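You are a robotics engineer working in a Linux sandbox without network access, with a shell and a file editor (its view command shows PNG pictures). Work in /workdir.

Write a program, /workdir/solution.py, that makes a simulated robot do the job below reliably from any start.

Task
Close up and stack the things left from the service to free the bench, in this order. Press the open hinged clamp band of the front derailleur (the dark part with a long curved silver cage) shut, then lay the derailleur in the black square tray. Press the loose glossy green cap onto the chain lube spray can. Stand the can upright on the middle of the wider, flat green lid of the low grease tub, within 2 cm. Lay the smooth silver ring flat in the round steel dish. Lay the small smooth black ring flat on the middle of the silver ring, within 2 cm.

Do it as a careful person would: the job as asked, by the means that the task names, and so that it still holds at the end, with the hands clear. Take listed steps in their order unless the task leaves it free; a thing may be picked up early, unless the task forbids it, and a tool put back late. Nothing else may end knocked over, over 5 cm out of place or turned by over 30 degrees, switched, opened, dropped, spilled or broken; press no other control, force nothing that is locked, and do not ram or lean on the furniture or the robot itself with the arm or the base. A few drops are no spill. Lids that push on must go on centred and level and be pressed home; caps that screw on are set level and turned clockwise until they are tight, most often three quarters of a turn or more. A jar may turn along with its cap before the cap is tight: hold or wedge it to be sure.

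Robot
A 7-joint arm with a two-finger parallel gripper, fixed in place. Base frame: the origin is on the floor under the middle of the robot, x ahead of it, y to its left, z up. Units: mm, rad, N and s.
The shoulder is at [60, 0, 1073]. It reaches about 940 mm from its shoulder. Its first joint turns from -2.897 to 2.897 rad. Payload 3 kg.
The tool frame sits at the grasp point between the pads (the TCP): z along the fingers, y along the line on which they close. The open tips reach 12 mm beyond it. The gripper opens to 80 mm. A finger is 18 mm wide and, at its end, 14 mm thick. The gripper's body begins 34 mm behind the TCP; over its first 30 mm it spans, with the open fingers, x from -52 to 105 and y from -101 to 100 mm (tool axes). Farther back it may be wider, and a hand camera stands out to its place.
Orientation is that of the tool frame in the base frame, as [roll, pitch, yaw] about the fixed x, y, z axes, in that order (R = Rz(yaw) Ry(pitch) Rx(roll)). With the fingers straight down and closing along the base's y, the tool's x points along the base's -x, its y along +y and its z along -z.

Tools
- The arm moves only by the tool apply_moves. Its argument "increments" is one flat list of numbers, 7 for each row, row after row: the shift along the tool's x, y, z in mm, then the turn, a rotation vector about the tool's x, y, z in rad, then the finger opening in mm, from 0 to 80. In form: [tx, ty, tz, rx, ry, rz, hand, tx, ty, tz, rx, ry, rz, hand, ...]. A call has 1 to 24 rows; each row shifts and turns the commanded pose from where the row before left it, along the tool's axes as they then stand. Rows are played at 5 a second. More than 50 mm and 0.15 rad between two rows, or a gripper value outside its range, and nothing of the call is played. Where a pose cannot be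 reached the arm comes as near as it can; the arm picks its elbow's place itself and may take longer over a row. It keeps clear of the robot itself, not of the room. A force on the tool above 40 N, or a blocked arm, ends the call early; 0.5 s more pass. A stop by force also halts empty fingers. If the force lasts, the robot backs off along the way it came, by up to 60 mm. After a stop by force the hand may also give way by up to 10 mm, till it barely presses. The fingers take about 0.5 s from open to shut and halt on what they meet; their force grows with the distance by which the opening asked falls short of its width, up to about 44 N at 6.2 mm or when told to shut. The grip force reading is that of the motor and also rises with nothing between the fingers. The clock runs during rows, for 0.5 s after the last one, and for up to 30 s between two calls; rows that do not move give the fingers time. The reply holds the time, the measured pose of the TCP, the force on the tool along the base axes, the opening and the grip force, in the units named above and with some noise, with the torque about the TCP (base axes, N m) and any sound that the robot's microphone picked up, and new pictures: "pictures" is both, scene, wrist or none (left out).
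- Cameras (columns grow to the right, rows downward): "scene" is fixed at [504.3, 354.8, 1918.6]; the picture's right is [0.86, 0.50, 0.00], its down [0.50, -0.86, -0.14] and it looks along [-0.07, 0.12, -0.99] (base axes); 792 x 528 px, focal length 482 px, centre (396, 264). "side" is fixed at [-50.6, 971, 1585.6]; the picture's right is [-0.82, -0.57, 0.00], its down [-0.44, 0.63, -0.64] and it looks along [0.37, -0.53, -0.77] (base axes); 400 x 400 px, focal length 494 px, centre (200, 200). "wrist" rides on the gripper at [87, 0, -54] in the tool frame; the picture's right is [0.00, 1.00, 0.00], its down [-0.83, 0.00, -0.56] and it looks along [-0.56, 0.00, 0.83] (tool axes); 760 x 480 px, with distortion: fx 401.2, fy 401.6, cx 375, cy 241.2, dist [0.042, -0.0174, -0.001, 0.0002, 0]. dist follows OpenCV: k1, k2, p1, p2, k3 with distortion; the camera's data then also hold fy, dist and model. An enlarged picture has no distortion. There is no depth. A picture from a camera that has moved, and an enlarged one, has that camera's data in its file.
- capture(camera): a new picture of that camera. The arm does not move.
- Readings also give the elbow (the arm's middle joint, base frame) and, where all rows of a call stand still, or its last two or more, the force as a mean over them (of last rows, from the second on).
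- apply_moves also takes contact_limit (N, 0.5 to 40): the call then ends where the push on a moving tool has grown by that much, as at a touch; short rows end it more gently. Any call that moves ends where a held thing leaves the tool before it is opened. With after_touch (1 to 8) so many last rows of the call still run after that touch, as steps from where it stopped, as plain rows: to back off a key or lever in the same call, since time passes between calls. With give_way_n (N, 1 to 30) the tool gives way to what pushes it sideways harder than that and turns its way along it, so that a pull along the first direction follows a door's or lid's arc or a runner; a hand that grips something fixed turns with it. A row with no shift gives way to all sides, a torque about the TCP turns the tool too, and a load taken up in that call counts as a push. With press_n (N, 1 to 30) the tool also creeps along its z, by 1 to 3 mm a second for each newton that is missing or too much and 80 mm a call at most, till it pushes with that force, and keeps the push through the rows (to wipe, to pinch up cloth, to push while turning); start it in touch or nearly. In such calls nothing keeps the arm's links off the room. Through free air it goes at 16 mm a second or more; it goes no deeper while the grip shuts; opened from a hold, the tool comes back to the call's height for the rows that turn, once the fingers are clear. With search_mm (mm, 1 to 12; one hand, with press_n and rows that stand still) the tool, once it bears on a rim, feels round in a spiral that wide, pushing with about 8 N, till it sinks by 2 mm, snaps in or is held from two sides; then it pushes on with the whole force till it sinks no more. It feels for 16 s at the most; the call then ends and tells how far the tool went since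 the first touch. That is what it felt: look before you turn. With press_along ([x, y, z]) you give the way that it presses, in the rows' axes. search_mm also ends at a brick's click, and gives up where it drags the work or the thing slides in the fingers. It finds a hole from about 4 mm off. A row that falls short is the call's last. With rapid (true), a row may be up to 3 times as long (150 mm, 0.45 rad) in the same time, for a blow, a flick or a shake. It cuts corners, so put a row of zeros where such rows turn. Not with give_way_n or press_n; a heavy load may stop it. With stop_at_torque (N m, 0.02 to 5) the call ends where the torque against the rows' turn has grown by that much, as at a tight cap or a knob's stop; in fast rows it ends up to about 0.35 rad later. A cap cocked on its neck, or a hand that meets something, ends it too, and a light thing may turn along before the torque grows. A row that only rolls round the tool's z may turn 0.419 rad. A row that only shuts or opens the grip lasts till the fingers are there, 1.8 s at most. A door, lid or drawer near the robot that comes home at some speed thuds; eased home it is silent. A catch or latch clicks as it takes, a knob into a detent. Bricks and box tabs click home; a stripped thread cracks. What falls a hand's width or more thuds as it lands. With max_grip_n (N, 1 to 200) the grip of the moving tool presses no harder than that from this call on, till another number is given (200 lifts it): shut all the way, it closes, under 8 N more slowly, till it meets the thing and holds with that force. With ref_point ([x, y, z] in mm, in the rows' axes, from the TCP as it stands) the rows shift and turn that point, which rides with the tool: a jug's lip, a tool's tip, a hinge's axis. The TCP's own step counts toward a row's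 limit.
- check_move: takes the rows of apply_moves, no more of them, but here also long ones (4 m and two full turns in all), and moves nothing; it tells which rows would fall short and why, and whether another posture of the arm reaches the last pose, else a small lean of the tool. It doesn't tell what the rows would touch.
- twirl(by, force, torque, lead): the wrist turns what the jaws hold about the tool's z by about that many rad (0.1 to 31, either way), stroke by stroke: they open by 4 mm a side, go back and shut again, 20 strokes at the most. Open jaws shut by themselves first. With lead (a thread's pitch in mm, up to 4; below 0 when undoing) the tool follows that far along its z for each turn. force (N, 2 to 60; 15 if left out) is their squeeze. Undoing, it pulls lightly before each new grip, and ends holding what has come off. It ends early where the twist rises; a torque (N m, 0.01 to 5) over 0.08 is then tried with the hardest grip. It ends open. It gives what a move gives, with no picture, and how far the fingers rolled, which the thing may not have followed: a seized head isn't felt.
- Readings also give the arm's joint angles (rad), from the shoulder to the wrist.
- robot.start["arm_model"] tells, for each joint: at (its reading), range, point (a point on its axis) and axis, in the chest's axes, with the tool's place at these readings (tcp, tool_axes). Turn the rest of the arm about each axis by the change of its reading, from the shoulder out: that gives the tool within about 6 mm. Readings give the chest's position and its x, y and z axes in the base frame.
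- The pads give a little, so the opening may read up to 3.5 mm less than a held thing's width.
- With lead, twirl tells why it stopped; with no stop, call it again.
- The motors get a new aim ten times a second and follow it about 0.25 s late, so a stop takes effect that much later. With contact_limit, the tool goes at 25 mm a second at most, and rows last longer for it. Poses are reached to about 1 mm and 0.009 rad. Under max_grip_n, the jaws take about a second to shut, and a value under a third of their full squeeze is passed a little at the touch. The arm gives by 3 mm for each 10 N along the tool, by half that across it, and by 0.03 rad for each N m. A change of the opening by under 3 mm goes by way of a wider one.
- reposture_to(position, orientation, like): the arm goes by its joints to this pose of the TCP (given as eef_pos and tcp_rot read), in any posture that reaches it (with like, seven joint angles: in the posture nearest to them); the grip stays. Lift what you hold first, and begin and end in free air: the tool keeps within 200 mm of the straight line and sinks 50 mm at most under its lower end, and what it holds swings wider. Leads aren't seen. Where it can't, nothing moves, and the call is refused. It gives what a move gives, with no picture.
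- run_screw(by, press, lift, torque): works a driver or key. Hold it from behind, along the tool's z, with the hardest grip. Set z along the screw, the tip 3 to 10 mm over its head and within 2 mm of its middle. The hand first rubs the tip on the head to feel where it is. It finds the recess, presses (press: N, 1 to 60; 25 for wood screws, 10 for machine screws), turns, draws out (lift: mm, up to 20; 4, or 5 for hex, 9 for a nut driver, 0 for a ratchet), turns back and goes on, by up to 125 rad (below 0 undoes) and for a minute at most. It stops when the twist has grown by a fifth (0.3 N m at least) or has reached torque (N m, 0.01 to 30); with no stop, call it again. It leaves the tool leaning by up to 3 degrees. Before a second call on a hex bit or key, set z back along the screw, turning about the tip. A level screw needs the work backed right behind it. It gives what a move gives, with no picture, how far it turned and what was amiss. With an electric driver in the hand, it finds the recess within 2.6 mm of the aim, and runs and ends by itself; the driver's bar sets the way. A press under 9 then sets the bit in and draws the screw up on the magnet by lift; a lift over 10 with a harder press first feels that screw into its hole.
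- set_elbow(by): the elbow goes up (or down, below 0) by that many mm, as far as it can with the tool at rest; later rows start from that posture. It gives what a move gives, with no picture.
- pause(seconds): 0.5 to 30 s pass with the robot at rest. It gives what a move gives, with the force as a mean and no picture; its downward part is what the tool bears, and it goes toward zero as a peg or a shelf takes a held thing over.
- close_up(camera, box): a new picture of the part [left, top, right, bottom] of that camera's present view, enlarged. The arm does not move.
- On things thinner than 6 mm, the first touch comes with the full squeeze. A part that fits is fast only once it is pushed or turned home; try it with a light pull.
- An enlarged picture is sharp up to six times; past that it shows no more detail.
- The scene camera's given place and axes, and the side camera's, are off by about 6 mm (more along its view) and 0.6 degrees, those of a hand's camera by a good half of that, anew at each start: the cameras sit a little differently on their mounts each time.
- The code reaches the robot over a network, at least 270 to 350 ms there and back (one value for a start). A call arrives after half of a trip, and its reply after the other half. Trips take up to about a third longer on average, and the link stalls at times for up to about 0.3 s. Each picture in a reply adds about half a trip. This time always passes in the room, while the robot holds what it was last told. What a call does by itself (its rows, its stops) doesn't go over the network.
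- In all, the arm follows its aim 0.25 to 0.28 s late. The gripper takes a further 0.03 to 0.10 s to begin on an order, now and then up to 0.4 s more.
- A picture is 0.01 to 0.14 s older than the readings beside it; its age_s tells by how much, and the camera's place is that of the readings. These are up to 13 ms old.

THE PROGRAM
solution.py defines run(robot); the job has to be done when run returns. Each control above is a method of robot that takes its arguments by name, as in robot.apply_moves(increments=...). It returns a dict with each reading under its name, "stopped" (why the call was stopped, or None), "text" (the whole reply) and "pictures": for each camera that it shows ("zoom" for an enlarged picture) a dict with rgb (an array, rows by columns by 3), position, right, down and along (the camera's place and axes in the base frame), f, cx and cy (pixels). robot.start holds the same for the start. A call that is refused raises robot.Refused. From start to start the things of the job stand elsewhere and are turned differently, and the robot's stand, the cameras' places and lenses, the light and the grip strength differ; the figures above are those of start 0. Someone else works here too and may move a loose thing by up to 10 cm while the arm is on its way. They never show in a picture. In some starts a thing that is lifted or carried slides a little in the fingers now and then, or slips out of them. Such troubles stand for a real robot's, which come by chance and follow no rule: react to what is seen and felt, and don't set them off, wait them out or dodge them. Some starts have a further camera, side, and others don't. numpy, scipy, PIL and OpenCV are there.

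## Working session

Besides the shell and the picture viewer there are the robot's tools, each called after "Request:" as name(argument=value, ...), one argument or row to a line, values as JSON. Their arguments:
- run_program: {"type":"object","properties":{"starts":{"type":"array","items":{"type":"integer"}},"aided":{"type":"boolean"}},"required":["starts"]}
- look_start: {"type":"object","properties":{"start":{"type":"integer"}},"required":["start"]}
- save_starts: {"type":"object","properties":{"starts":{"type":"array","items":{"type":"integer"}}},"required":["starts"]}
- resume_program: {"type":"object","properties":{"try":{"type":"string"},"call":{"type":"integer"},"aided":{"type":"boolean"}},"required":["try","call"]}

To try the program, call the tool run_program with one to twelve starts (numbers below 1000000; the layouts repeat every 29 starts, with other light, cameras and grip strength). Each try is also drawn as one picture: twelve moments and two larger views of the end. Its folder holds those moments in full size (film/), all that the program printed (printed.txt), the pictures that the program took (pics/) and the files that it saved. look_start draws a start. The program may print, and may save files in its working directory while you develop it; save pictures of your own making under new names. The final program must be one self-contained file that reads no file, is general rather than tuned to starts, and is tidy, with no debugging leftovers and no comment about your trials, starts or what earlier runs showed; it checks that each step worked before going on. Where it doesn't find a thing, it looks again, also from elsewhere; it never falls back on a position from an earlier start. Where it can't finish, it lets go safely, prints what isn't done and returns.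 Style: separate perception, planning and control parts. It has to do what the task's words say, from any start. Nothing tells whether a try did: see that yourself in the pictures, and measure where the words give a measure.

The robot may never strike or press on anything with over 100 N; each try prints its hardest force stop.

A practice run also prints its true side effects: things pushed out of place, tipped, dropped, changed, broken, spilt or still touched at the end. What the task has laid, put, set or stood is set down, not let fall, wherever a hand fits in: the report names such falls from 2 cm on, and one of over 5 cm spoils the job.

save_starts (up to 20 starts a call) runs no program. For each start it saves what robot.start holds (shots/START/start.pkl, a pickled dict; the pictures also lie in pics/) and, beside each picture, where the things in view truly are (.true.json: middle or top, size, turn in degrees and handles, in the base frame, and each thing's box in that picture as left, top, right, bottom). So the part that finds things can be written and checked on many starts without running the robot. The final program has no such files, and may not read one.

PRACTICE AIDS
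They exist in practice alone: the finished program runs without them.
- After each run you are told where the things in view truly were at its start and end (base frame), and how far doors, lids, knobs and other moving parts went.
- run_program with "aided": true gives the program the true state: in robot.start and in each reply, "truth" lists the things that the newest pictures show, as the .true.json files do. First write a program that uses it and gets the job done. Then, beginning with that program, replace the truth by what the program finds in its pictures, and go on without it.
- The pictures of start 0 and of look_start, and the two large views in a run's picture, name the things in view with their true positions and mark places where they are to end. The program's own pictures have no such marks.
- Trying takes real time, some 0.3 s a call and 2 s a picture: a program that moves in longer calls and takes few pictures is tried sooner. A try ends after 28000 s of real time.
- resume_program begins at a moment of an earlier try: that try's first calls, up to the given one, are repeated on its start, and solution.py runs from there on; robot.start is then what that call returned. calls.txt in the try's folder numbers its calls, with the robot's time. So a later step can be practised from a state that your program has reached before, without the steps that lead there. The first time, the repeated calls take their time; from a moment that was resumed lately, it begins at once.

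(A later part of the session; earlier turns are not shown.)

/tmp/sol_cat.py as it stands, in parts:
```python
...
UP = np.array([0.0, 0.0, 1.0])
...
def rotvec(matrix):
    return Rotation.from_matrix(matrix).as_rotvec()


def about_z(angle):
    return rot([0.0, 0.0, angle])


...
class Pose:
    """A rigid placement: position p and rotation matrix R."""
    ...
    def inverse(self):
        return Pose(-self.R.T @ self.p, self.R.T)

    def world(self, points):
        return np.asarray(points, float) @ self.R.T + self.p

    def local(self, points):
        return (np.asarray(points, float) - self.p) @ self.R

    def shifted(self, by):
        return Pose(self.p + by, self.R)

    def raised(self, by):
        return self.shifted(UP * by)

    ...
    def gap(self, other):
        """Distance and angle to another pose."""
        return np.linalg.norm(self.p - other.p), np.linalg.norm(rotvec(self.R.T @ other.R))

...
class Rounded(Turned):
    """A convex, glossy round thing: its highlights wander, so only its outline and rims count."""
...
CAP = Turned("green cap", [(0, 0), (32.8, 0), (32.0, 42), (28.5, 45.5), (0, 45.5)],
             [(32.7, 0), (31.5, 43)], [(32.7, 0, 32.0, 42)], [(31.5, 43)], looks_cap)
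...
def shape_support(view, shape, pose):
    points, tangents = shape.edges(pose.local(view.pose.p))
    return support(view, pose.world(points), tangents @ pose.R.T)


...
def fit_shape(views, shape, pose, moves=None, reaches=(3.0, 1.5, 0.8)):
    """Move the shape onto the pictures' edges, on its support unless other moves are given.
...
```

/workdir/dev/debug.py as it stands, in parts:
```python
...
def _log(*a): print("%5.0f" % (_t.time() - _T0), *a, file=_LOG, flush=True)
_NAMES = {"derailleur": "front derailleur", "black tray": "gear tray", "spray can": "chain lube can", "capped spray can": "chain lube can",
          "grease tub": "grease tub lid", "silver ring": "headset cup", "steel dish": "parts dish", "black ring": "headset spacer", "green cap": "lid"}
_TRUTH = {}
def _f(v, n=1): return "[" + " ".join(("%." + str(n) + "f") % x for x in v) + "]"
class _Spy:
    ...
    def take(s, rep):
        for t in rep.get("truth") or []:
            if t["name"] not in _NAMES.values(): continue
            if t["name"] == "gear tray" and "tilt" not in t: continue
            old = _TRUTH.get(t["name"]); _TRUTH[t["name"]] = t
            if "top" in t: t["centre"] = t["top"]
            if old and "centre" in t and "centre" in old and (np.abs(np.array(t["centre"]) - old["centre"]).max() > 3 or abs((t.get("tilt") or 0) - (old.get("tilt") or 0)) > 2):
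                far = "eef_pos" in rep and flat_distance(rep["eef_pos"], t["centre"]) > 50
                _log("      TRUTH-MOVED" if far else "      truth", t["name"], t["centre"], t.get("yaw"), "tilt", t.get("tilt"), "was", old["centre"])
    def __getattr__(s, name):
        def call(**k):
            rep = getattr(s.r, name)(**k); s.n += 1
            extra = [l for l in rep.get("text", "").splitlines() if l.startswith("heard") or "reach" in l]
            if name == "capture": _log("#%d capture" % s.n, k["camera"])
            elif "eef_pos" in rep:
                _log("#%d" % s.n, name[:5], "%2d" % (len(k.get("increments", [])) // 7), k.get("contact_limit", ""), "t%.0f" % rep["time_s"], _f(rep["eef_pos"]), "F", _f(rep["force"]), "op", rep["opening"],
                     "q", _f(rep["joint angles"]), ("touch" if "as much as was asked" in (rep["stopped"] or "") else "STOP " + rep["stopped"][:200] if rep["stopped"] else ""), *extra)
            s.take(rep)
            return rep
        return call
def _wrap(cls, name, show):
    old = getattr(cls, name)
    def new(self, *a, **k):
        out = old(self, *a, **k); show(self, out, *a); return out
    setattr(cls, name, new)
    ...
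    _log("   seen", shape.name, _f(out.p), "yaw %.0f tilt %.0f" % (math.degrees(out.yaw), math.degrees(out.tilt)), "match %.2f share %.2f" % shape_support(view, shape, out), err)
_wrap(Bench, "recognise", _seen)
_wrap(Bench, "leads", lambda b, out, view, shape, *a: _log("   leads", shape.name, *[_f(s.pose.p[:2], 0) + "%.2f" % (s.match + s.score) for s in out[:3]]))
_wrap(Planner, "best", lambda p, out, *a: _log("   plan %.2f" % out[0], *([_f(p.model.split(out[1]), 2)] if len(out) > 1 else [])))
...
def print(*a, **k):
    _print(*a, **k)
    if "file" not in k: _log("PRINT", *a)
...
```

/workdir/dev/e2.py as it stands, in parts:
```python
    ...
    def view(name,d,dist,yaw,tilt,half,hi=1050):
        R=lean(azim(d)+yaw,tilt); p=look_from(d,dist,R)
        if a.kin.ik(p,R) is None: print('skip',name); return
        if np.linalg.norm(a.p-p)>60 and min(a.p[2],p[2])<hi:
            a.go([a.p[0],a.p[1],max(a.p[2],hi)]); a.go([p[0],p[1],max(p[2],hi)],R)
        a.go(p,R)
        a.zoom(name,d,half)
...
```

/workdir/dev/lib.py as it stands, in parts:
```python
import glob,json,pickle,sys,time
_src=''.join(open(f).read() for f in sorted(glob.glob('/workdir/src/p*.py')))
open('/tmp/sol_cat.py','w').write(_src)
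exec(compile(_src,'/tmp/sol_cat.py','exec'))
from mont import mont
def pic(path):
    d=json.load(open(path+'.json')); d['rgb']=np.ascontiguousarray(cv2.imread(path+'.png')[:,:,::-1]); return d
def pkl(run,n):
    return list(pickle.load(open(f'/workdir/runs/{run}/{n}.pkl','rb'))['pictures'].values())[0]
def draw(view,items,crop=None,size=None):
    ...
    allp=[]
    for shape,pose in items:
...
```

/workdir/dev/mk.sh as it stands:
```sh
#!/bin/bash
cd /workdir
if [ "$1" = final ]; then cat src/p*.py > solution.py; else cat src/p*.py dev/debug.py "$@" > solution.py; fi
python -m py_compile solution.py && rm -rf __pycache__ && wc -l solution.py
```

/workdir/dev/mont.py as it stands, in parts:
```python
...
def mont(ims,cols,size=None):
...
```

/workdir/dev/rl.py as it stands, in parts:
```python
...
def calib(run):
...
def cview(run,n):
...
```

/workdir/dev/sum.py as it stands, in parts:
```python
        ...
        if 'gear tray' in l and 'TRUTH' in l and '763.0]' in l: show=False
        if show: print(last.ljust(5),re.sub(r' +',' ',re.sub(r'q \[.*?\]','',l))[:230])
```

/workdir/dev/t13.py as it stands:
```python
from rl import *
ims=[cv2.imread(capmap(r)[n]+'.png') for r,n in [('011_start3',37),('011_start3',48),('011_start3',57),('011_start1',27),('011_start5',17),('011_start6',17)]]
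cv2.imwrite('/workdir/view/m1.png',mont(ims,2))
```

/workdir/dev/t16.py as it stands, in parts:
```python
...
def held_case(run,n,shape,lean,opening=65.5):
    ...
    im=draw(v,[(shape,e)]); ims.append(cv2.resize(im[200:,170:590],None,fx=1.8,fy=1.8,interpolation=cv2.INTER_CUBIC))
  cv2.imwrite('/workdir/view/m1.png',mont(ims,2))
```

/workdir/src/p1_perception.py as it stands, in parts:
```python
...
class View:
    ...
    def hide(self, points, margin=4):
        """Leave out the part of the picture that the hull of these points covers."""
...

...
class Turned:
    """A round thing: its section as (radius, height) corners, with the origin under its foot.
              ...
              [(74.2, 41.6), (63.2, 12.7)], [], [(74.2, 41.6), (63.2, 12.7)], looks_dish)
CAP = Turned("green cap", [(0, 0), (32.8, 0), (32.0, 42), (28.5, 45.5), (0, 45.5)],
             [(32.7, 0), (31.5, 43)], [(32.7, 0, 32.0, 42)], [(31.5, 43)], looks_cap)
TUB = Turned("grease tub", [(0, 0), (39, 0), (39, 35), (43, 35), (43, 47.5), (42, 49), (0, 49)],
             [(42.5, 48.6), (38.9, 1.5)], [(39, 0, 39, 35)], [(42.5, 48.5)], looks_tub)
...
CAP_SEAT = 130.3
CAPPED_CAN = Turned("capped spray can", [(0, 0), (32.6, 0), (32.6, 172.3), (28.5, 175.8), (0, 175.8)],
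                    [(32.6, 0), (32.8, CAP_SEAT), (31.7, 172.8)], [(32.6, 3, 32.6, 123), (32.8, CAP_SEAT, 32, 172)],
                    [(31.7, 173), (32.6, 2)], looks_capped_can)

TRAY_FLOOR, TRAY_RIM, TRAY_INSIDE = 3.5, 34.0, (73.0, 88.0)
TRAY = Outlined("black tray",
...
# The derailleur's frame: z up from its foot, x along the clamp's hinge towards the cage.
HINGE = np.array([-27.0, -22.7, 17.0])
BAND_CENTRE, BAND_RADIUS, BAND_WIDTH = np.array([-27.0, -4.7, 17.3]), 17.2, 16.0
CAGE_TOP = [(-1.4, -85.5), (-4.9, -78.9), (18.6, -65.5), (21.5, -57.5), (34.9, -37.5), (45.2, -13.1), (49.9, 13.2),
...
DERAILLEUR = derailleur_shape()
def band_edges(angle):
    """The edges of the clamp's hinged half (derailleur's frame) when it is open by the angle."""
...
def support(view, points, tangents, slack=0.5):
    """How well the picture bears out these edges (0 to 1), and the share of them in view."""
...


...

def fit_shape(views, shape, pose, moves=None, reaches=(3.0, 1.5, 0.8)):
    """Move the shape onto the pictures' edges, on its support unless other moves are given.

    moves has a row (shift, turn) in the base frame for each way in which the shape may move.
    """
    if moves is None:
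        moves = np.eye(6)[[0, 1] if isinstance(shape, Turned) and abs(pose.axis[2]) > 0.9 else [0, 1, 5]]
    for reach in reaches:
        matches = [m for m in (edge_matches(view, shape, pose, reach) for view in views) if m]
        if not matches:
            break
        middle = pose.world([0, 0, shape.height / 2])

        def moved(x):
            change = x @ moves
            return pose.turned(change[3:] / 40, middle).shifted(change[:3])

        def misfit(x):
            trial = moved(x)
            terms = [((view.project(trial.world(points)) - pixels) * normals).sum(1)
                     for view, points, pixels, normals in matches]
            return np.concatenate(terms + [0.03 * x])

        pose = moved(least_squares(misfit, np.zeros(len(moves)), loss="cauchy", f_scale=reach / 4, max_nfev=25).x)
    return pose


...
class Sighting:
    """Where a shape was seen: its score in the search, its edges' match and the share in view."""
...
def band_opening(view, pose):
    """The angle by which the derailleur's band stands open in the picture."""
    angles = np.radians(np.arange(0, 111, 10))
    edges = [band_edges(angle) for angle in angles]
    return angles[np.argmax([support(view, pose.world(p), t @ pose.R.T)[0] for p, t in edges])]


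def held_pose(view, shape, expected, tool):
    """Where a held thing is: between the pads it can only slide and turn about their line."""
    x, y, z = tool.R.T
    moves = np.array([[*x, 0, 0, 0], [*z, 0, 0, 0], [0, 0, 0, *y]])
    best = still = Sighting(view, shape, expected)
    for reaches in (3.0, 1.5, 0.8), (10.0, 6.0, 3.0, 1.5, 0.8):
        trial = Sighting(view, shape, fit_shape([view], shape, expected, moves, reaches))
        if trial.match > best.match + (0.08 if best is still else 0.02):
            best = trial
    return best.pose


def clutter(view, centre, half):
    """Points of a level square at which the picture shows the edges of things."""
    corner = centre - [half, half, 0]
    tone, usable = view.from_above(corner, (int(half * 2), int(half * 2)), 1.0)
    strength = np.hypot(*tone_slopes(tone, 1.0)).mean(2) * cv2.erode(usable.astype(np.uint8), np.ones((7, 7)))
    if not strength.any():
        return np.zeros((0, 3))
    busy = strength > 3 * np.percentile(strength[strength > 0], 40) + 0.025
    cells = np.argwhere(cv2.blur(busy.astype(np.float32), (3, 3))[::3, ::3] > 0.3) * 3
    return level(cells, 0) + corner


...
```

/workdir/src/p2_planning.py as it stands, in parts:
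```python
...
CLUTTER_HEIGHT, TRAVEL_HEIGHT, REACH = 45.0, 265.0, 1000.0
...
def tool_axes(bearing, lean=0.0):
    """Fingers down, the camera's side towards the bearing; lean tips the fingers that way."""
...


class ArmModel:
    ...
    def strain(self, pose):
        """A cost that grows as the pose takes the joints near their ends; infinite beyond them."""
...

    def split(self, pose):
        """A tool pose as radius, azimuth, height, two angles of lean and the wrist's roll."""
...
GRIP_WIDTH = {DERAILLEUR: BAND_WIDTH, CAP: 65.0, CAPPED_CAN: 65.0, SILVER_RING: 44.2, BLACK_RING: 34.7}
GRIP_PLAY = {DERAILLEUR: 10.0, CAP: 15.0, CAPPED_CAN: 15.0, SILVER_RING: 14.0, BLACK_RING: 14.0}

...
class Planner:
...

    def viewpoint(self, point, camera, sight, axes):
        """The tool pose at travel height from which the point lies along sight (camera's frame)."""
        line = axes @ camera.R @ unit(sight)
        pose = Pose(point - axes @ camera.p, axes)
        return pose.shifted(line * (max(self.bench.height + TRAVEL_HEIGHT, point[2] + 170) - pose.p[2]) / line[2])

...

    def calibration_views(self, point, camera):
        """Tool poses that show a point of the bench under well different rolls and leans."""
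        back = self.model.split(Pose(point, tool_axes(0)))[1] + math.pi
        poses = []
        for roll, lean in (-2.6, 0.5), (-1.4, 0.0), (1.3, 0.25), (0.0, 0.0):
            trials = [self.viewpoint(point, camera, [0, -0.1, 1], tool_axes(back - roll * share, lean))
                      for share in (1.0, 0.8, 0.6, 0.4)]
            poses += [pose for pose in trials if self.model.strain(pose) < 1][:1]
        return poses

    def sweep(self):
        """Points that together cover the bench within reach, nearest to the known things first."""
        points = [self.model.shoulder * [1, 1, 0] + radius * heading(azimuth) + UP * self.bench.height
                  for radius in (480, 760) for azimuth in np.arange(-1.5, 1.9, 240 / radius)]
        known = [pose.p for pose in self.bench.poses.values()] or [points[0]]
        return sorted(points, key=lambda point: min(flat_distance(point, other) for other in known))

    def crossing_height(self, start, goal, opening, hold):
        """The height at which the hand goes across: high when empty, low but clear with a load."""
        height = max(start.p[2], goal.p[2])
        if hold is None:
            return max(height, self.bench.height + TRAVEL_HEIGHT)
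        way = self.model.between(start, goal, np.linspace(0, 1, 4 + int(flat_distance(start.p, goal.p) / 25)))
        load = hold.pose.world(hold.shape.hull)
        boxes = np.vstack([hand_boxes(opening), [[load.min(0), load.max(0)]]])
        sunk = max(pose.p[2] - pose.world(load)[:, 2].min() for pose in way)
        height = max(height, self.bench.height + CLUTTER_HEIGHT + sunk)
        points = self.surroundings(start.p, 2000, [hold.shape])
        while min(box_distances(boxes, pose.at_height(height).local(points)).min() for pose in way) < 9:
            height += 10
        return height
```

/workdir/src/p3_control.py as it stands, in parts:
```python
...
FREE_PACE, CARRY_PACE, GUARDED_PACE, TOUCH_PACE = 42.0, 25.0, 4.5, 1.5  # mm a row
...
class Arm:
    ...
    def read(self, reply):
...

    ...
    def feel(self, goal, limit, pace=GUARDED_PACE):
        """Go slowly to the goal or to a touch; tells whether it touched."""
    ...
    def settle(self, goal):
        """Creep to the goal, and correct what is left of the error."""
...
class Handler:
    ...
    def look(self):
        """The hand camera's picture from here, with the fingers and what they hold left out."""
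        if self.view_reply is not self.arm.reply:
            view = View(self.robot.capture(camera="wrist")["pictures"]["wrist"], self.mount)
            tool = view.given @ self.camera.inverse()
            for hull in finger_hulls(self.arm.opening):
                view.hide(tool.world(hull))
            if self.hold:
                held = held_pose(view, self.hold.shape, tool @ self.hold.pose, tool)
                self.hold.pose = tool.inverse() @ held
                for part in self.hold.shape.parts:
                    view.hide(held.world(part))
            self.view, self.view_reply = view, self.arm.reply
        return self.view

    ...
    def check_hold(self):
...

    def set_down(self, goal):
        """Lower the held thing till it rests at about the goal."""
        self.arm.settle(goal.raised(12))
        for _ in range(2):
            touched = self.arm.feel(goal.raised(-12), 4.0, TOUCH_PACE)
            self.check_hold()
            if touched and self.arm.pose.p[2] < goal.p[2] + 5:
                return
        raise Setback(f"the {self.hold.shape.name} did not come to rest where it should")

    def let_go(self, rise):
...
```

```bash
cd /workdir && cat > dev/t18.py <<'E'
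from t16 import *
def prof(r0,r1,f,h):
    return [(0,0),(r0,0)]+[(r1-f+f*math.cos(t),h-f+f*math.sin(t)) for t in np.linspace(0,math.pi/2,7)]+[(0,h)]
def mk(P): return Rounded('c',prof(*P),[],[(31.5,43)],looks_cap)
H=[('011_start3',96,0.42),('011_start3',98,0.42),('011_start3',134,0.42),('011_start3',138,0.42),('011_start3',141,0.42),('011_start3',178,0.42),('011_start4',81,0.54),('011_start4',84,0.54),('011_start4',121,0.54),('011_start2',76,0.66),('010_start0',81,0.0)]
if __name__=='__main__':
  C=[held_case(r,n,CAP,l) for r,n,l in H]
  for P in [(32.6,31.6,4,45.7),(32.6,31.8,5,46),(32.3,31.7,6,46.5),(32.7,31.3,3,45.7)]:
    sh=mk(P); print(P)
    for h,(v,tool,e) in zip(H,C):
        x,y,z=tool.R.T; mv=np.array([[*x,0,0,0],[*y,0,0,0],[*z,0,0,0],[0,0,0,*y]])
        q=fit_shape([v],sh,e,mv,(4,2,1,0.6)); q2=fit_shape([v],sh,e,mv[:3],(4,2,1,0.6))
        print('  ',h,((q.p-e.p)@tool.R).round(1),'turn %.3f'%(rotvec(q.R@e.R.T)@y),'%.2f'%shape_support(v,sh,q)[0],'   noturn',((q2.p-e.p)@tool.R).round(1),'%.2f'%shape_support(v,sh,q2)[0])
E
cd dev && time python t18.py
```

```text
(32.6, 31.6, 4, 45.7)
   ('011_start3', 96, 0.42) [-1.4  0.7  1.8] turn -0.045 0.84    noturn [-0.3  0.7  0.9] 0.84
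   ('011_start3', 98, 0.42) [-1.1  0.7  1.6] turn -0.031 0.85    noturn [-0.3  0.7  0.8] 0.85
   ('011_start3', 134, 0.42) [-2.1  0.6  1.9] turn -0.047 0.84    noturn [-0.5  0.8  0.2] 0.82
   ('011_start3', 138, 0.42) [ 0.4  1.  -1.1] turn -0.022 0.90    noturn [ 0.5  1.  -1.1] 0.90
   ('011_start3', 141, 0.42) [-1.9  0.6  1.8] turn -0.043 0.88    noturn [-0.8  0.7  0.7] 0.85
   ('011_start3', 178, 0.42) [-2.6  0.7  2.6] turn -0.049 0.83    noturn [-1.1  0.8  1.1] 0.82
   ('011_start4', 81, 0.54) [-6.4  0.8 18.6] turn -0.042 0.33    noturn [3.1 1.1 0.8] 0.88
   ('011_start4', 84, 0.54) [-4.3  1.9 10.3] turn -0.089 0.65    noturn [3.5 1.1 0.3] 0.79
   ('011_start4', 121, 0.54) [-1.   0.9  4.9] turn -0.033 0.89    noturn [2.  0.8 1.3] 0.88
   ('011_start2', 76, 0.66) [-1.   1.5 -0.5] turn -0.042 0.99    noturn [ 3.3  1.6 -5.4] 0.99
   ('010_start0', 81, 0.0) [ 1.7  0.7 -0.4] turn 0.000 0.94    noturn [ 1.7  0.7 -0.4] 0.94
(32.6, 31.8, 5, 46)
   ('011_start3', 96, 0.42) [-1.6  0.7  2.1] turn -0.038 0.83    noturn [-0.5  0.7  1.1] 0.84
   ('011_start3', 98, 0.42) [-1.3  0.7  1.9] turn -0.023 0.85    noturn [-0.5  0.7  1.1] 0.85
   ('011_start3', 134, 0.42) [-2.3  0.7  2.2] turn -0.042 0.84    noturn [-0.7  0.8  0.5] 0.83
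   ('011_start3', 138, 0.42) [ 0.2  1.1 -0.9] turn -0.015 0.90    noturn [ 0.5  1.  -1.1] 0.90
   ('011_start3', 141, 0.42) [-2.5  0.7  2.6] turn -0.045 0.86    noturn [-1.2  0.7  1.2] 0.87
   ('011_start3', 178, 0.42) [-2.8  0.7  3. ] turn -0.042 0.83    noturn [-1.4  0.7  1.5] 0.82
   ('011_start4', 81, 0.54) [-16.7   1.   10.5] turn -0.399 0.56    noturn [2.6 1.1 1.5] 0.88
   ('011_start4', 84, 0.54) [-17.7   1.5  10.8] turn -0.415 0.51    noturn [3.2 1.  0.6] 0.80
   ('011_start4', 121, 0.54) [-1.   0.9  5. ] turn -0.025 0.89    noturn [1.6 0.8 1.6] 0.89
   ('011_start2', 76, 0.66) [-0.4  1.5  0.4] turn -0.012 0.98    noturn [ 2.8  1.6 -4.8] 0.99
   ('010_start0', 81, 0.0) [ 1.6  0.7 -0.1] turn 0.007 0.94    noturn [ 1.6  0.7 -0.3] 0.94
(32.3, 31.7, 6, 46.5)
   ('011_start3', 96, 0.42) [-0.6  0.7  1.5] turn -0.024 0.83    noturn [-0.   0.7  1. ] 0.82
   ('011_start3', 98, 0.42) [-0.3  0.7  1.2] turn -0.012 0.85    noturn [0.  0.7 0.9] 0.85
   ('011_start3', 134, 0.42) [-1.5  0.7  1.8] turn -0.031 0.82    noturn [-0.3  0.7  0.4] 0.82
   ('011_start3', 138, 0.42) [ 1.1  1.  -1.4] turn -0.005 0.89    noturn [ 1.1  1.1 -1.4] 0.89
   ('011_start3', 141, 0.42) [-1.4  0.7  1.7] turn -0.033 0.86    noturn [-0.5  0.7  1. ] 0.85
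   ('011_start3', 178, 0.42) [-1.7  0.7  2.2] turn -0.025 0.83    noturn [-1.   0.7  1.6] 0.84
   ('011_start4', 81, 0.54) [-10.7   1.3  19.2] turn -0.112 0.59    noturn [3.  1.  1.5] 0.89
   ('011_start4', 84, 0.54) [-16.4   0.9  10.8] turn -0.389 0.50    noturn [3.3 0.9 1. ] 0.81
   ('011_start4', 121, 0.54) [-0.5  1.   4.7] turn -0.022 0.90    noturn [2.2 0.9 1.5] 0.89
   ('011_start2', 76, 0.66) [-0.3  1.5 -0.6] turn -0.029 0.99    noturn [ 3.4  1.8 -5.2] 0.99
   ('010_start0', 81, 0.0) [ 2.4  0.6 -0.8] turn 0.008 0.95    noturn [ 2.4  0.6 -1. ] 0.95
(32.7, 31.3, 3, 45.7)
   ('011_start3', 96, 0.42) [-1.7  0.7  1.8] turn -0.064 0.84    noturn [-0.1  0.8  0.4] 0.82
   ('011_start3', 98, 0.42) [-1.3  0.7  1.5] turn -0.056 0.86    noturn [-0.1  0.8  0.3] 0.84
   ('011_start3', 134, 0.42) [-2.2  0.6  1.7] turn -0.061 0.83    noturn [-0.4  0.9 -0. ] 0.81
   ('011_start3', 138, 0.42) [ 0.3  1.1 -1.3] turn -0.038 0.90    noturn [ 0.6  1.  -1.3] 0.89
   ('011_start3', 141, 0.42) [-1.9  0.7  1.5] turn -0.056 0.87    noturn [-0.7  0.7  0.5] 0.84
   ('011_start3', 178, 0.42) [-2.6  0.7  2.3] turn -0.064 0.82    noturn [-0.9  0.9  0.8] 0.83
   ('011_start4', 81, 0.54) [-13.    0.1  12.5] turn -0.376 0.27    noturn [3.1 1.3 0.7] 0.88
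   ('011_start4', 84, 0.54) [-11.2   1.3   1.4] turn -0.434 0.43    noturn [ 4.1  1.2 -0.6] 0.79
   ('011_start4', 121, 0.54) [-1.   0.9  4.7] turn -0.046 0.89    noturn [2.  0.7 1.1] 0.87
   ('011_start2', 76, 0.66) [-1.1  1.6 -0.5] turn -0.051 0.99    noturn [ 5.2  1.5 -7.9] 0.98
   ('010_start0', 81, 0.0) [ 1.5  0.7 -0.6] turn -0.009 0.95    noturn [ 1.5  0.7 -0.4] 0.95
real	0m4.351s
user	0m4.275s
sys	0m0.284s
```

```bash
cd /workdir && python - <<'E'
s=open('src/p1_perception.py').read()
a=s.index('CAP = Turned("green cap"'); b=s.index('TUB = Turned')
s=s[:a]+'''CAP_SECTION = [(32.5, 0), (31.7, 41), (31.3, 42.9), (30.2, 44.5), (28.6, 45.6), (26.7, 46), (0, 46)]
CAP = Rounded("green cap", [(0, 0)] + CAP_SECTION, [], [(31.5, 43)], looks_cap)
'''+s[b:]
a=s.index('CAPPED_CAN = Turned('); b=s.index('TRAY_FLOOR, TRAY_RIM')
s=s[:a]+'''CAPPED_CAN = Rounded("capped spray can", [(0, 0), (32.6, 0)] + [(r, CAP_SEAT + z) for r, z in CAP_SECTION],
                     [(32.6, CAP_SEAT)], [(31.5, 173), (32.6, 2)], looks_capped_can)

'''+s[b:]
s=s.replace('''def fit_shape(views, shape, pose, moves=None, reaches=(3.0, 1.5, 0.8)):''','''def fit_shape(views, shape, pose, moves=None, reaches=(3.0, 1.5, 0.8), reluctance=0.03):''')
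s=s.replace("terms + [0.03 * x]","terms + [reluctance * x]")
a=s.index('def held_pose'); b=s.index('def clutter')
s=s[:a]+'''def held_pose(view, shape, expected, tool):
    """Where a held thing is: between the pads it can only slide and turn about their line."""
    x, y, z = tool.R.T
    moves = np.array([[*x, 0, 0, 0], [*y, 0, 0, 0], [*z, 0, 0, 0], [0, 0, 0, *y]])
    best = Sighting(view, shape, fit_shape([view], shape, expected, moves[1:2]))
    for count, reaches in (3, (3.0, 1.5, 0.8)), (3, (10.0, 6.0, 3.0, 1.5, 0.8)), (4, (10.0, 6.0, 3.0, 1.5, 0.8)):
        trial = Sighting(view, shape, fit_shape([view], shape, expected, moves[:count], reaches, 0.3))
        if trial.match > best.match + 0.1:
            best = trial
    return best.pose


'''+s[b:]
open('src/p1_perception.py','w').write(s)

s=open('src/p2_planning.py').read()
a=s.index('    def calibration_views'); b=s.index('    def sweep')
s=s[:a]+'''    def calibration_views(self, point, camera):
        """Tool poses that show a point of the bench under well different rolls, leans and ranges."""
        back = self.model.split(Pose(point, tool_axes(0)))[1] + math.pi
        poses = []
        for roll, lean, aside, higher in ((-2.6, 0.5, 0.0, 0), (-1.4, 0.0, 0.4, 0), (1.3, 0.25, -0.4, 0),
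                                          (0.0, 0.0, -0.3, 130), (0.0, 0.0, 0.1, 0)):
            trials = [self.viewpoint(point, camera, [aside, -0.1, 1], tool_axes(back - roll * share, lean), higher)
                      for share in (1.0, 0.8, 0.6, 0.4)]
            poses += [pose for pose in trials if self.model.strain(pose) < 1][:1]
        return poses

'''+s[b:]
s=s.replace('''    def viewpoint(self, point, camera, sight, axes):''','''    def viewpoint(self, point, camera, sight, axes, higher=0):''')
s=s.replace('''        return pose.shifted(line * (max(self.bench.height + TRAVEL_HEIGHT, point[2] + 170) - pose.p[2]) / line[2])''','''        height = max(self.bench.height + TRAVEL_HEIGHT, point[2] + 170) + higher
        return pose.shifted(line * (height - pose.p[2]) / line[2])''')
s=s.replace('''        load = hold.pose.world(hold.shape.hull)
''','''        load = hold.pose.world(np.vstack([hold.shape.hull, hold.shape.hull - UP * SAG.get(hold.shape, 5.0)]))
''')
s=s.replace('''GRIP_PLAY = {''','''SAG = {DERAILLEUR: 20.0}  # Its body may swing down about the band's hinge while it is carried.
GRIP_PLAY = {''')
open('src/p2_planning.py','w').write(s)

s=open('src/p3_control.py').read()
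s=s.replace('''                held = held_pose(view, self.hold.shape, tool @ self.hold.pose, tool)
                self.hold.pose = tool.inverse() @ held
                for part in self.hold.shape.parts:
                    view.hide(held.world(part))
''','''                held = tool @ self.hold.pose
                if isinstance(self.hold.shape, Turned):
                    held = held_pose(view, self.hold.shape, held, tool)
                    self.hold.pose = tool.inverse() @ held
                for part in self.hold.shape.parts:
                    view.hide(held.world(part))
''')
s=s.replace('''    def set_down(self, goal):
        """Lower the held thing till it rests at about the goal."""
        self.arm.settle(goal.raised(12))
        for _ in range(2):
            touched = self.arm.feel(goal.raised(-12), 4.0, TOUCH_PACE)
            self.check_hold()
            if touched and self.arm.pose.p[2] < goal.p[2] + 5:
                return
''','''    def set_down(self, goal):
        """Lower the held thing till it rests at about the goal; that also levels one that sags."""
        sag = SAG.get(self.hold.shape, 0.0)
        self.arm.settle(goal.raised(12 + sag))
        for _ in range(3):
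            touched = self.arm.feel(goal.raised(-12), 9.0 if sag else 4.0, TOUCH_PACE)
            self.check_hold()
            if touched and self.arm.pose.p[2] < goal.p[2] + 5:
                return
''')
open('src/p3_control.py','w').write(s)

s=open('dev/debug.py').read()
s=s.replace('''    def __getattr__(s, name):''','''    def held(s, rep):
        h = _JOB and _JOB[0].handler.hold
        if not h or "eef_pos" not in rep: return ""
        t = [t for t in rep.get("truth") or [] if t["name"] == _NAMES[h.shape.name]]
        if not t: return ""
        tool = Pose(rep["eef_pos"], Rotation.from_euler("xyz", rep["tcp_rot"]).as_matrix()); b = tool @ h.pose
        mid = b.world([0, 0, {"derailleur": 18.4, "capped spray can": 81}.get(h.shape.name, h.shape.height / 2)])
        return "| HELD true-tool %s true-belief %s tilt %s/%.0f" % (_f(tool.local(t[0]["centre"]), 0), _f(np.array(t[0]["centre"]) - mid, 0), t[0].get("tilt"), math.degrees(b.tilt))
    def __getattr__(s, name):''')
s=s.replace('''else ""), *extra)''','''else ""), *extra, s.held(rep))''')
s=s.replace('''                _log("      TRUTH-MOVED" if far else''','''                if _JOB and _JOB[0].handler.hold and _NAMES[_JOB[0].handler.hold.shape.name] == t["name"]: continue
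                _log("      TRUTH-MOVED" if far else''')
s=s.replace('''_TRUTH = {}
''','''_TRUTH = {}; _JOB = []
''')
s=s.replace('''_wrap(Bench, "recognise", _seen)''','''_wrap(Bench, "recognise", _seen)
_wrap(Job, "__init__", lambda j, *a: _JOB.append(j))''')
s=s.replace('''            if t["name"] not in _NAMES.values(): continue''','''            if t["name"] == "derailleur clamp band":
                if abs(t["now"] - _TRUTH.get("band", 100)) > 0.9: _log("      band truth", t["now"]); _TRUTH["band"] = t["now"]
            if t["name"] not in _NAMES.values(): continue''')
s=s.replace('''"q", _f(rep["joint angles"]), ''','''''')
open('dev/debug.py','w').write(s)
E
grep -n "Rounded\|class " src/p1_perception.py | head -20; dev/mk.sh; cd dev; python - <<'E'
from t18 import *
for r,n,l in H:
    v,tool,e=held_case(r,n,CAP,l); q=held_pose(v,CAP,e,tool); print(r,n,((q.p-e.p)@tool.R).round(1),round(q.gap(e)[1],3),'%.2f'%shape_support(v,CAP,q)[0])
for r,n,l in [('011_start2',112,0.66),('011_start4',157,0.54),('010_start0',111,0)]:
    v,tool,e=held_case(r,n,CAPPED_CAN,l); q=held_pose(v,CAPPED_CAN,e,tool); print(r,n,((q.p-e.p)@tool.R).round(1),round(q.gap(e)[1],3),'%.2f'%shape_support(v,CAPPED_CAN,q)[0])
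E
```

```text
6:class View:
123:class Turned:
170:class Rounded(Turned):
191:class Outlined:
279:CAP = Rounded("green cap", [(0, 0)] + CAP_SECTION, [], [(31.5, 43)], looks_cap)
287:CAPPED_CAN = Rounded("capped spray can", [(0, 0), (32.6, 0)] + [(r, CAP_SEAT + z) for r, z in CAP_SECTION],
435:class Sighting:
593:class Bench:
1599 solution.py
011_start3 96 [-0.   0.7  0. ] 0.0 0.83
011_start3 98 [0.  0.7 0. ] 0.0 0.85
011_start3 134 [ 0.   0.7 -0. ] 0.0 0.82
011_start3 138 [ 0.   1.1 -0. ] 0.0 0.89
011_start3 141 [0.  0.7 0. ] 0.0 0.87
011_start3 178 [0.  0.9 0. ] 0.0 0.81
011_start4 81 [3.  1.1 1.1] 0.0 0.89
011_start4 84 [ 22.7   1.  -33.5] 0.0 0.93
011_start4 121 [2.1 0.9 1.1] 0.0 0.89
011_start2 76 [-0.  1. -0.] 0.0 0.98
010_start0 81 [ 1.9  0.7 -1.1] 0.0 0.95
011_start2 112 [0.  1.3 0. ] 0.0 0.97
011_start4 157 [1.6 0.9 0.8] 0.0 0.88
010_start0 111 [0.  0.1 0. ] 0.0 0.77
```

```bash
cd /workdir && python - <<'E'
s=open('src/p1_perception.py').read()
s=s.replace("if trial.match > best.match + 0.1:","if trial.match > best.match + 0.1 and trial.share > 0.8 * best.share and trial.pose.gap(expected)[0] < 18:")
open('src/p1_perception.py','w').write(s)
E
grep -h -B3 "   band " runs/010_start0/log.txt runs/011_start[1-4]/log.txt | grep -E "capture|seen| band" | cut -c1-120 | head -30; grep -B3 "seen derailleur" runs/011_start4/log.txt | grep -E "capture|seen" | tail -2
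cat > dev/t19.py <<'E'
from rl import *
ims=[]
for run,n,p,yaw in [('011_start1',27,(415.1,-494.2),-135),('011_start3',77,(782,-259),-130),('011_start3',28,(708,-31),162),('010_start0',27,(524,407),134)]:
    v=cview(run,n); z=calib(run)[1]+(3.5 if n==77 else 0); pose=fit_shape([v],DERAILLEUR,Pose([*p,z],about_z(math.radians(yaw))),reaches=(5,3,1.5,0.8))
    an=np.arange(0,111,5); sc=[support(v,pose.world(P),t@pose.R.T)[0] for P,t in [band_edges(math.radians(a)) for a in an]]
    print(run,n,np.round(shape_support(v,DERAILLEUR,pose),2),np.round(sc,2).tolist())
    class B: 
        def edges(s,e): return band_edges(0)
    ims.append(draw(v,[(B(),pose)],2.2,600))
cv2.imwrite('/workdir/view/m1.png',mont(ims,2))
E
cd dev; python t19.py
```

```text
   69 #27 capture wrist
   71    seen derailleur [527.1 408.2 759.6] yaw 136 tilt 0 match 0.90 share 1.00 err [0.1 0.2]
   71    band 0
  122    seen derailleur [415.3 -493.8 758.3] yaw -135 tilt 0 match 0.82 share 1.00 err [-1.7 -0.8]
  122    band 70
  151    seen derailleur [415.2 -493.9 758.3] yaw -136 tilt 0 match 0.82 share 1.00 err [-1.8 -0.9]
  151    band 70
  179    seen derailleur [415.4 -494.5 758.3] yaw -136 tilt 0 match 0.82 share 1.00 err [-1.6 -0.5]
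  179    band 70
  213    seen derailleur [415.6 -494.7 758.3] yaw -136 tilt 0 match 0.82 share 1.00 err [-1.4 -0.7]
  213    band 70
  254    seen derailleur [416.0 -494.9 758.3] yaw -136 tilt 0 match 0.83 share 1.00 err [-1.0 -0.9]
  254    band 70
  116    seen derailleur [510.7 -511.1 759.4] yaw -152 tilt 0 match 0.86 share 1.00 err [0.7 0.9]
  116    band 0
  111    seen derailleur [709.8 -31.1 759.5] yaw 163 tilt 0 match 0.85 share 1.00 err [2.8 -0.1]
  111    band 0
  132    seen derailleur [493.3 451.2 759.7] yaw -171 tilt 0 match 0.86 share 1.00 err [-0.7 1.2]
  132    band 0
  198 #61 capture wrist
  206    seen derailleur [719.8 304.4 763.2] yaw 26 tilt 0 match 0.89 share 1.00 err [-1.2 1.4]
011_start1 27 [0.87 1.  ] [0.72, 0.71, 0.58, 0.51, 0.44, 0.4, 0.34, 0.29, 0.2, 0.19, 0.22, 0.17, 0.1, 0.19, 0.22, 0.19, 0.18, 0.15, 0.16, 0.08, 0.11, 0.14, 0.15]
011_start3 77 [0.88 1.  ] [0.47, 0.61, 0.82, 0.85, 0.75, 0.45, 0.22, 0.16, 0.13, 0.11, 0.09, 0.09, 0.1, 0.1, 0.11, 0.13, 0.2, 0.16, 0.18, 0.17, 0.24, 0.2, 0.25]
011_start3 28 [0.87 1.  ] [0.74, 0.61, 0.46, 0.49, 0.35, 0.23, 0.21, 0.17, 0.19, 0.13, 0.12, 0.2, 0.14, 0.08, 0.07, 0.11, 0.1, 0.1, 0.09, 0.11, 0.1, 0.09, 0.09]
010_start0 27 [0.89 1.  ] [0.71, 0.57, 0.56, 0.53, 0.48, 0.39, 0.32, 0.31, 0.29, 0.28, 0.19, 0.19, 0.07, 0.08, 0.08, 0.11, 0.06, 0.05, 0.07, 0.11, 0.05, 0.09, 0.15]
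```

View /workdir/view/m1.png

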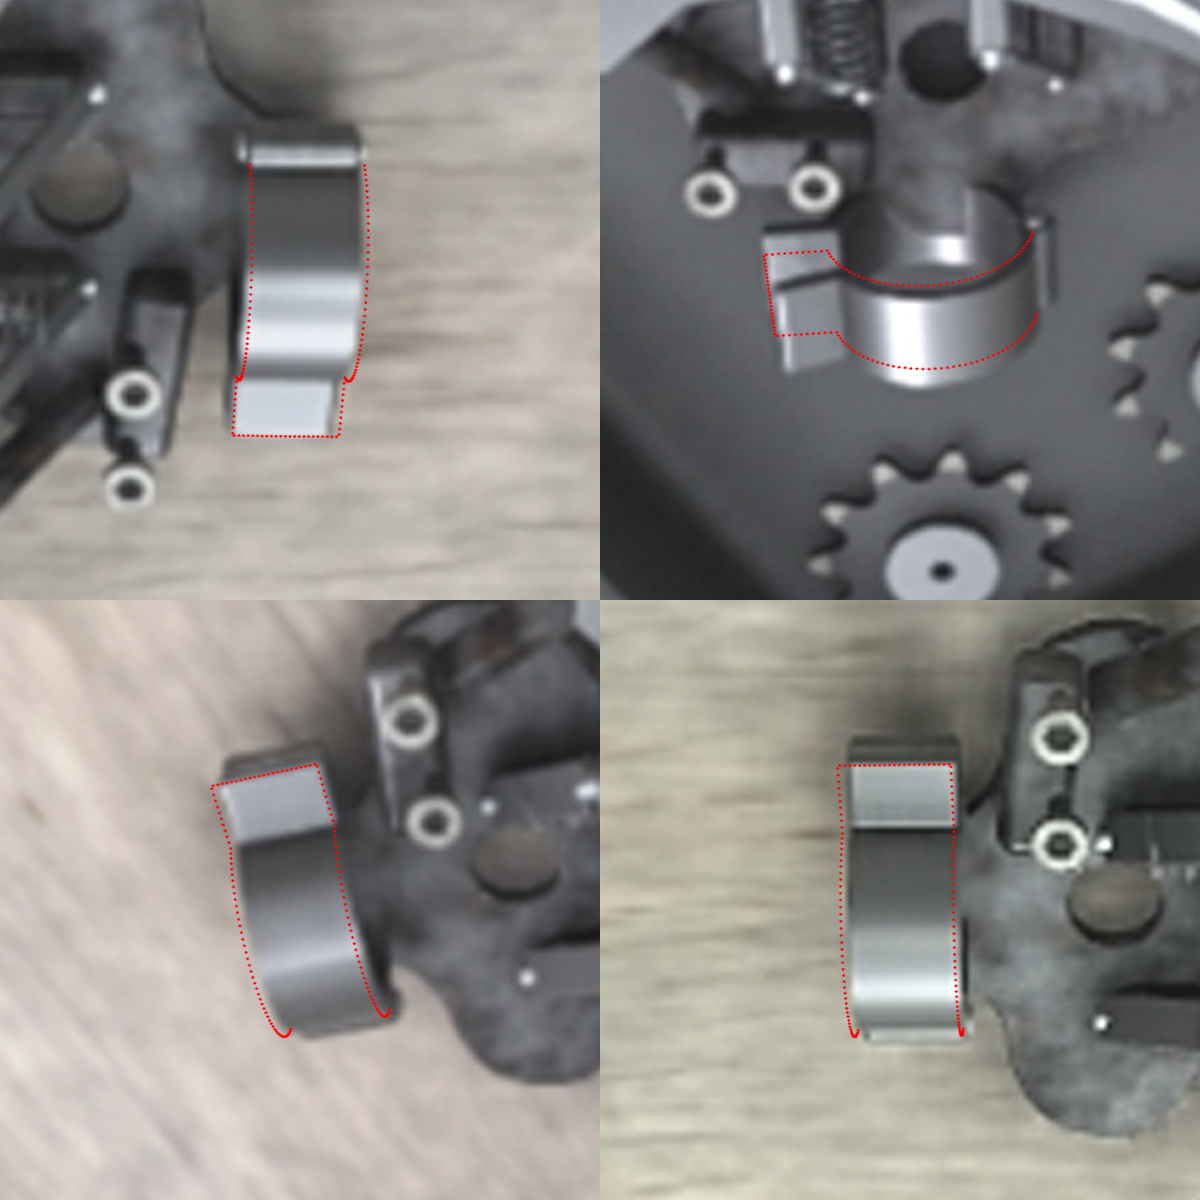

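```bash
cd /workdir && python - <<'E'
s=open('src/p1_perception.py').read()
s=s.replace("HINGE = np.array([-27.0, -22.7, 17.0])","HINGE = np.array([-26.2, -22.7, 17.0])").replace("np.array([-27.0, -4.7, 17.3]), 17.2, 16.0","np.array([-26.2, -4.7, 17.3]), 17.2, 16.0")
s=s.replace("angles = np.radians(np.arange(0, 111, 10))","angles = np.radians(np.arange(0, 111, 5))")
open('src/p1_perception.py','w').write(s)
s=open('dev/sum.py').read()
s=s.replace("        if show:","""        if 'band truth' in l and last and int(last[1:])>36: show=True
        if '   band ' in l and 'truth' not in l and not l.endswith(' 0'): show=True
        m=re.search(r'HELD true-tool \\[(.*?)\\] true-belief \\[(.*?)\\] tilt (\\d+)/(\\d+)',l)
        if m:
            cur=[float(x) for x in m.group(1).split()]+[float(m.group(3))-float(m.group(4))]
            if prev and max(abs(a-b) for a,b in zip(cur,prev))>2.5 and 'touch' not in l: show=True
            prev=cur
        elif re.match(r' *\\d+ #\\d+ apply',l): prev=None
        if show:""").replace("last=''","last=''; prev=None")
open('dev/sum.py','w').write(s)
E
dev/mk.sh
```

```text
1599 solution.py
```

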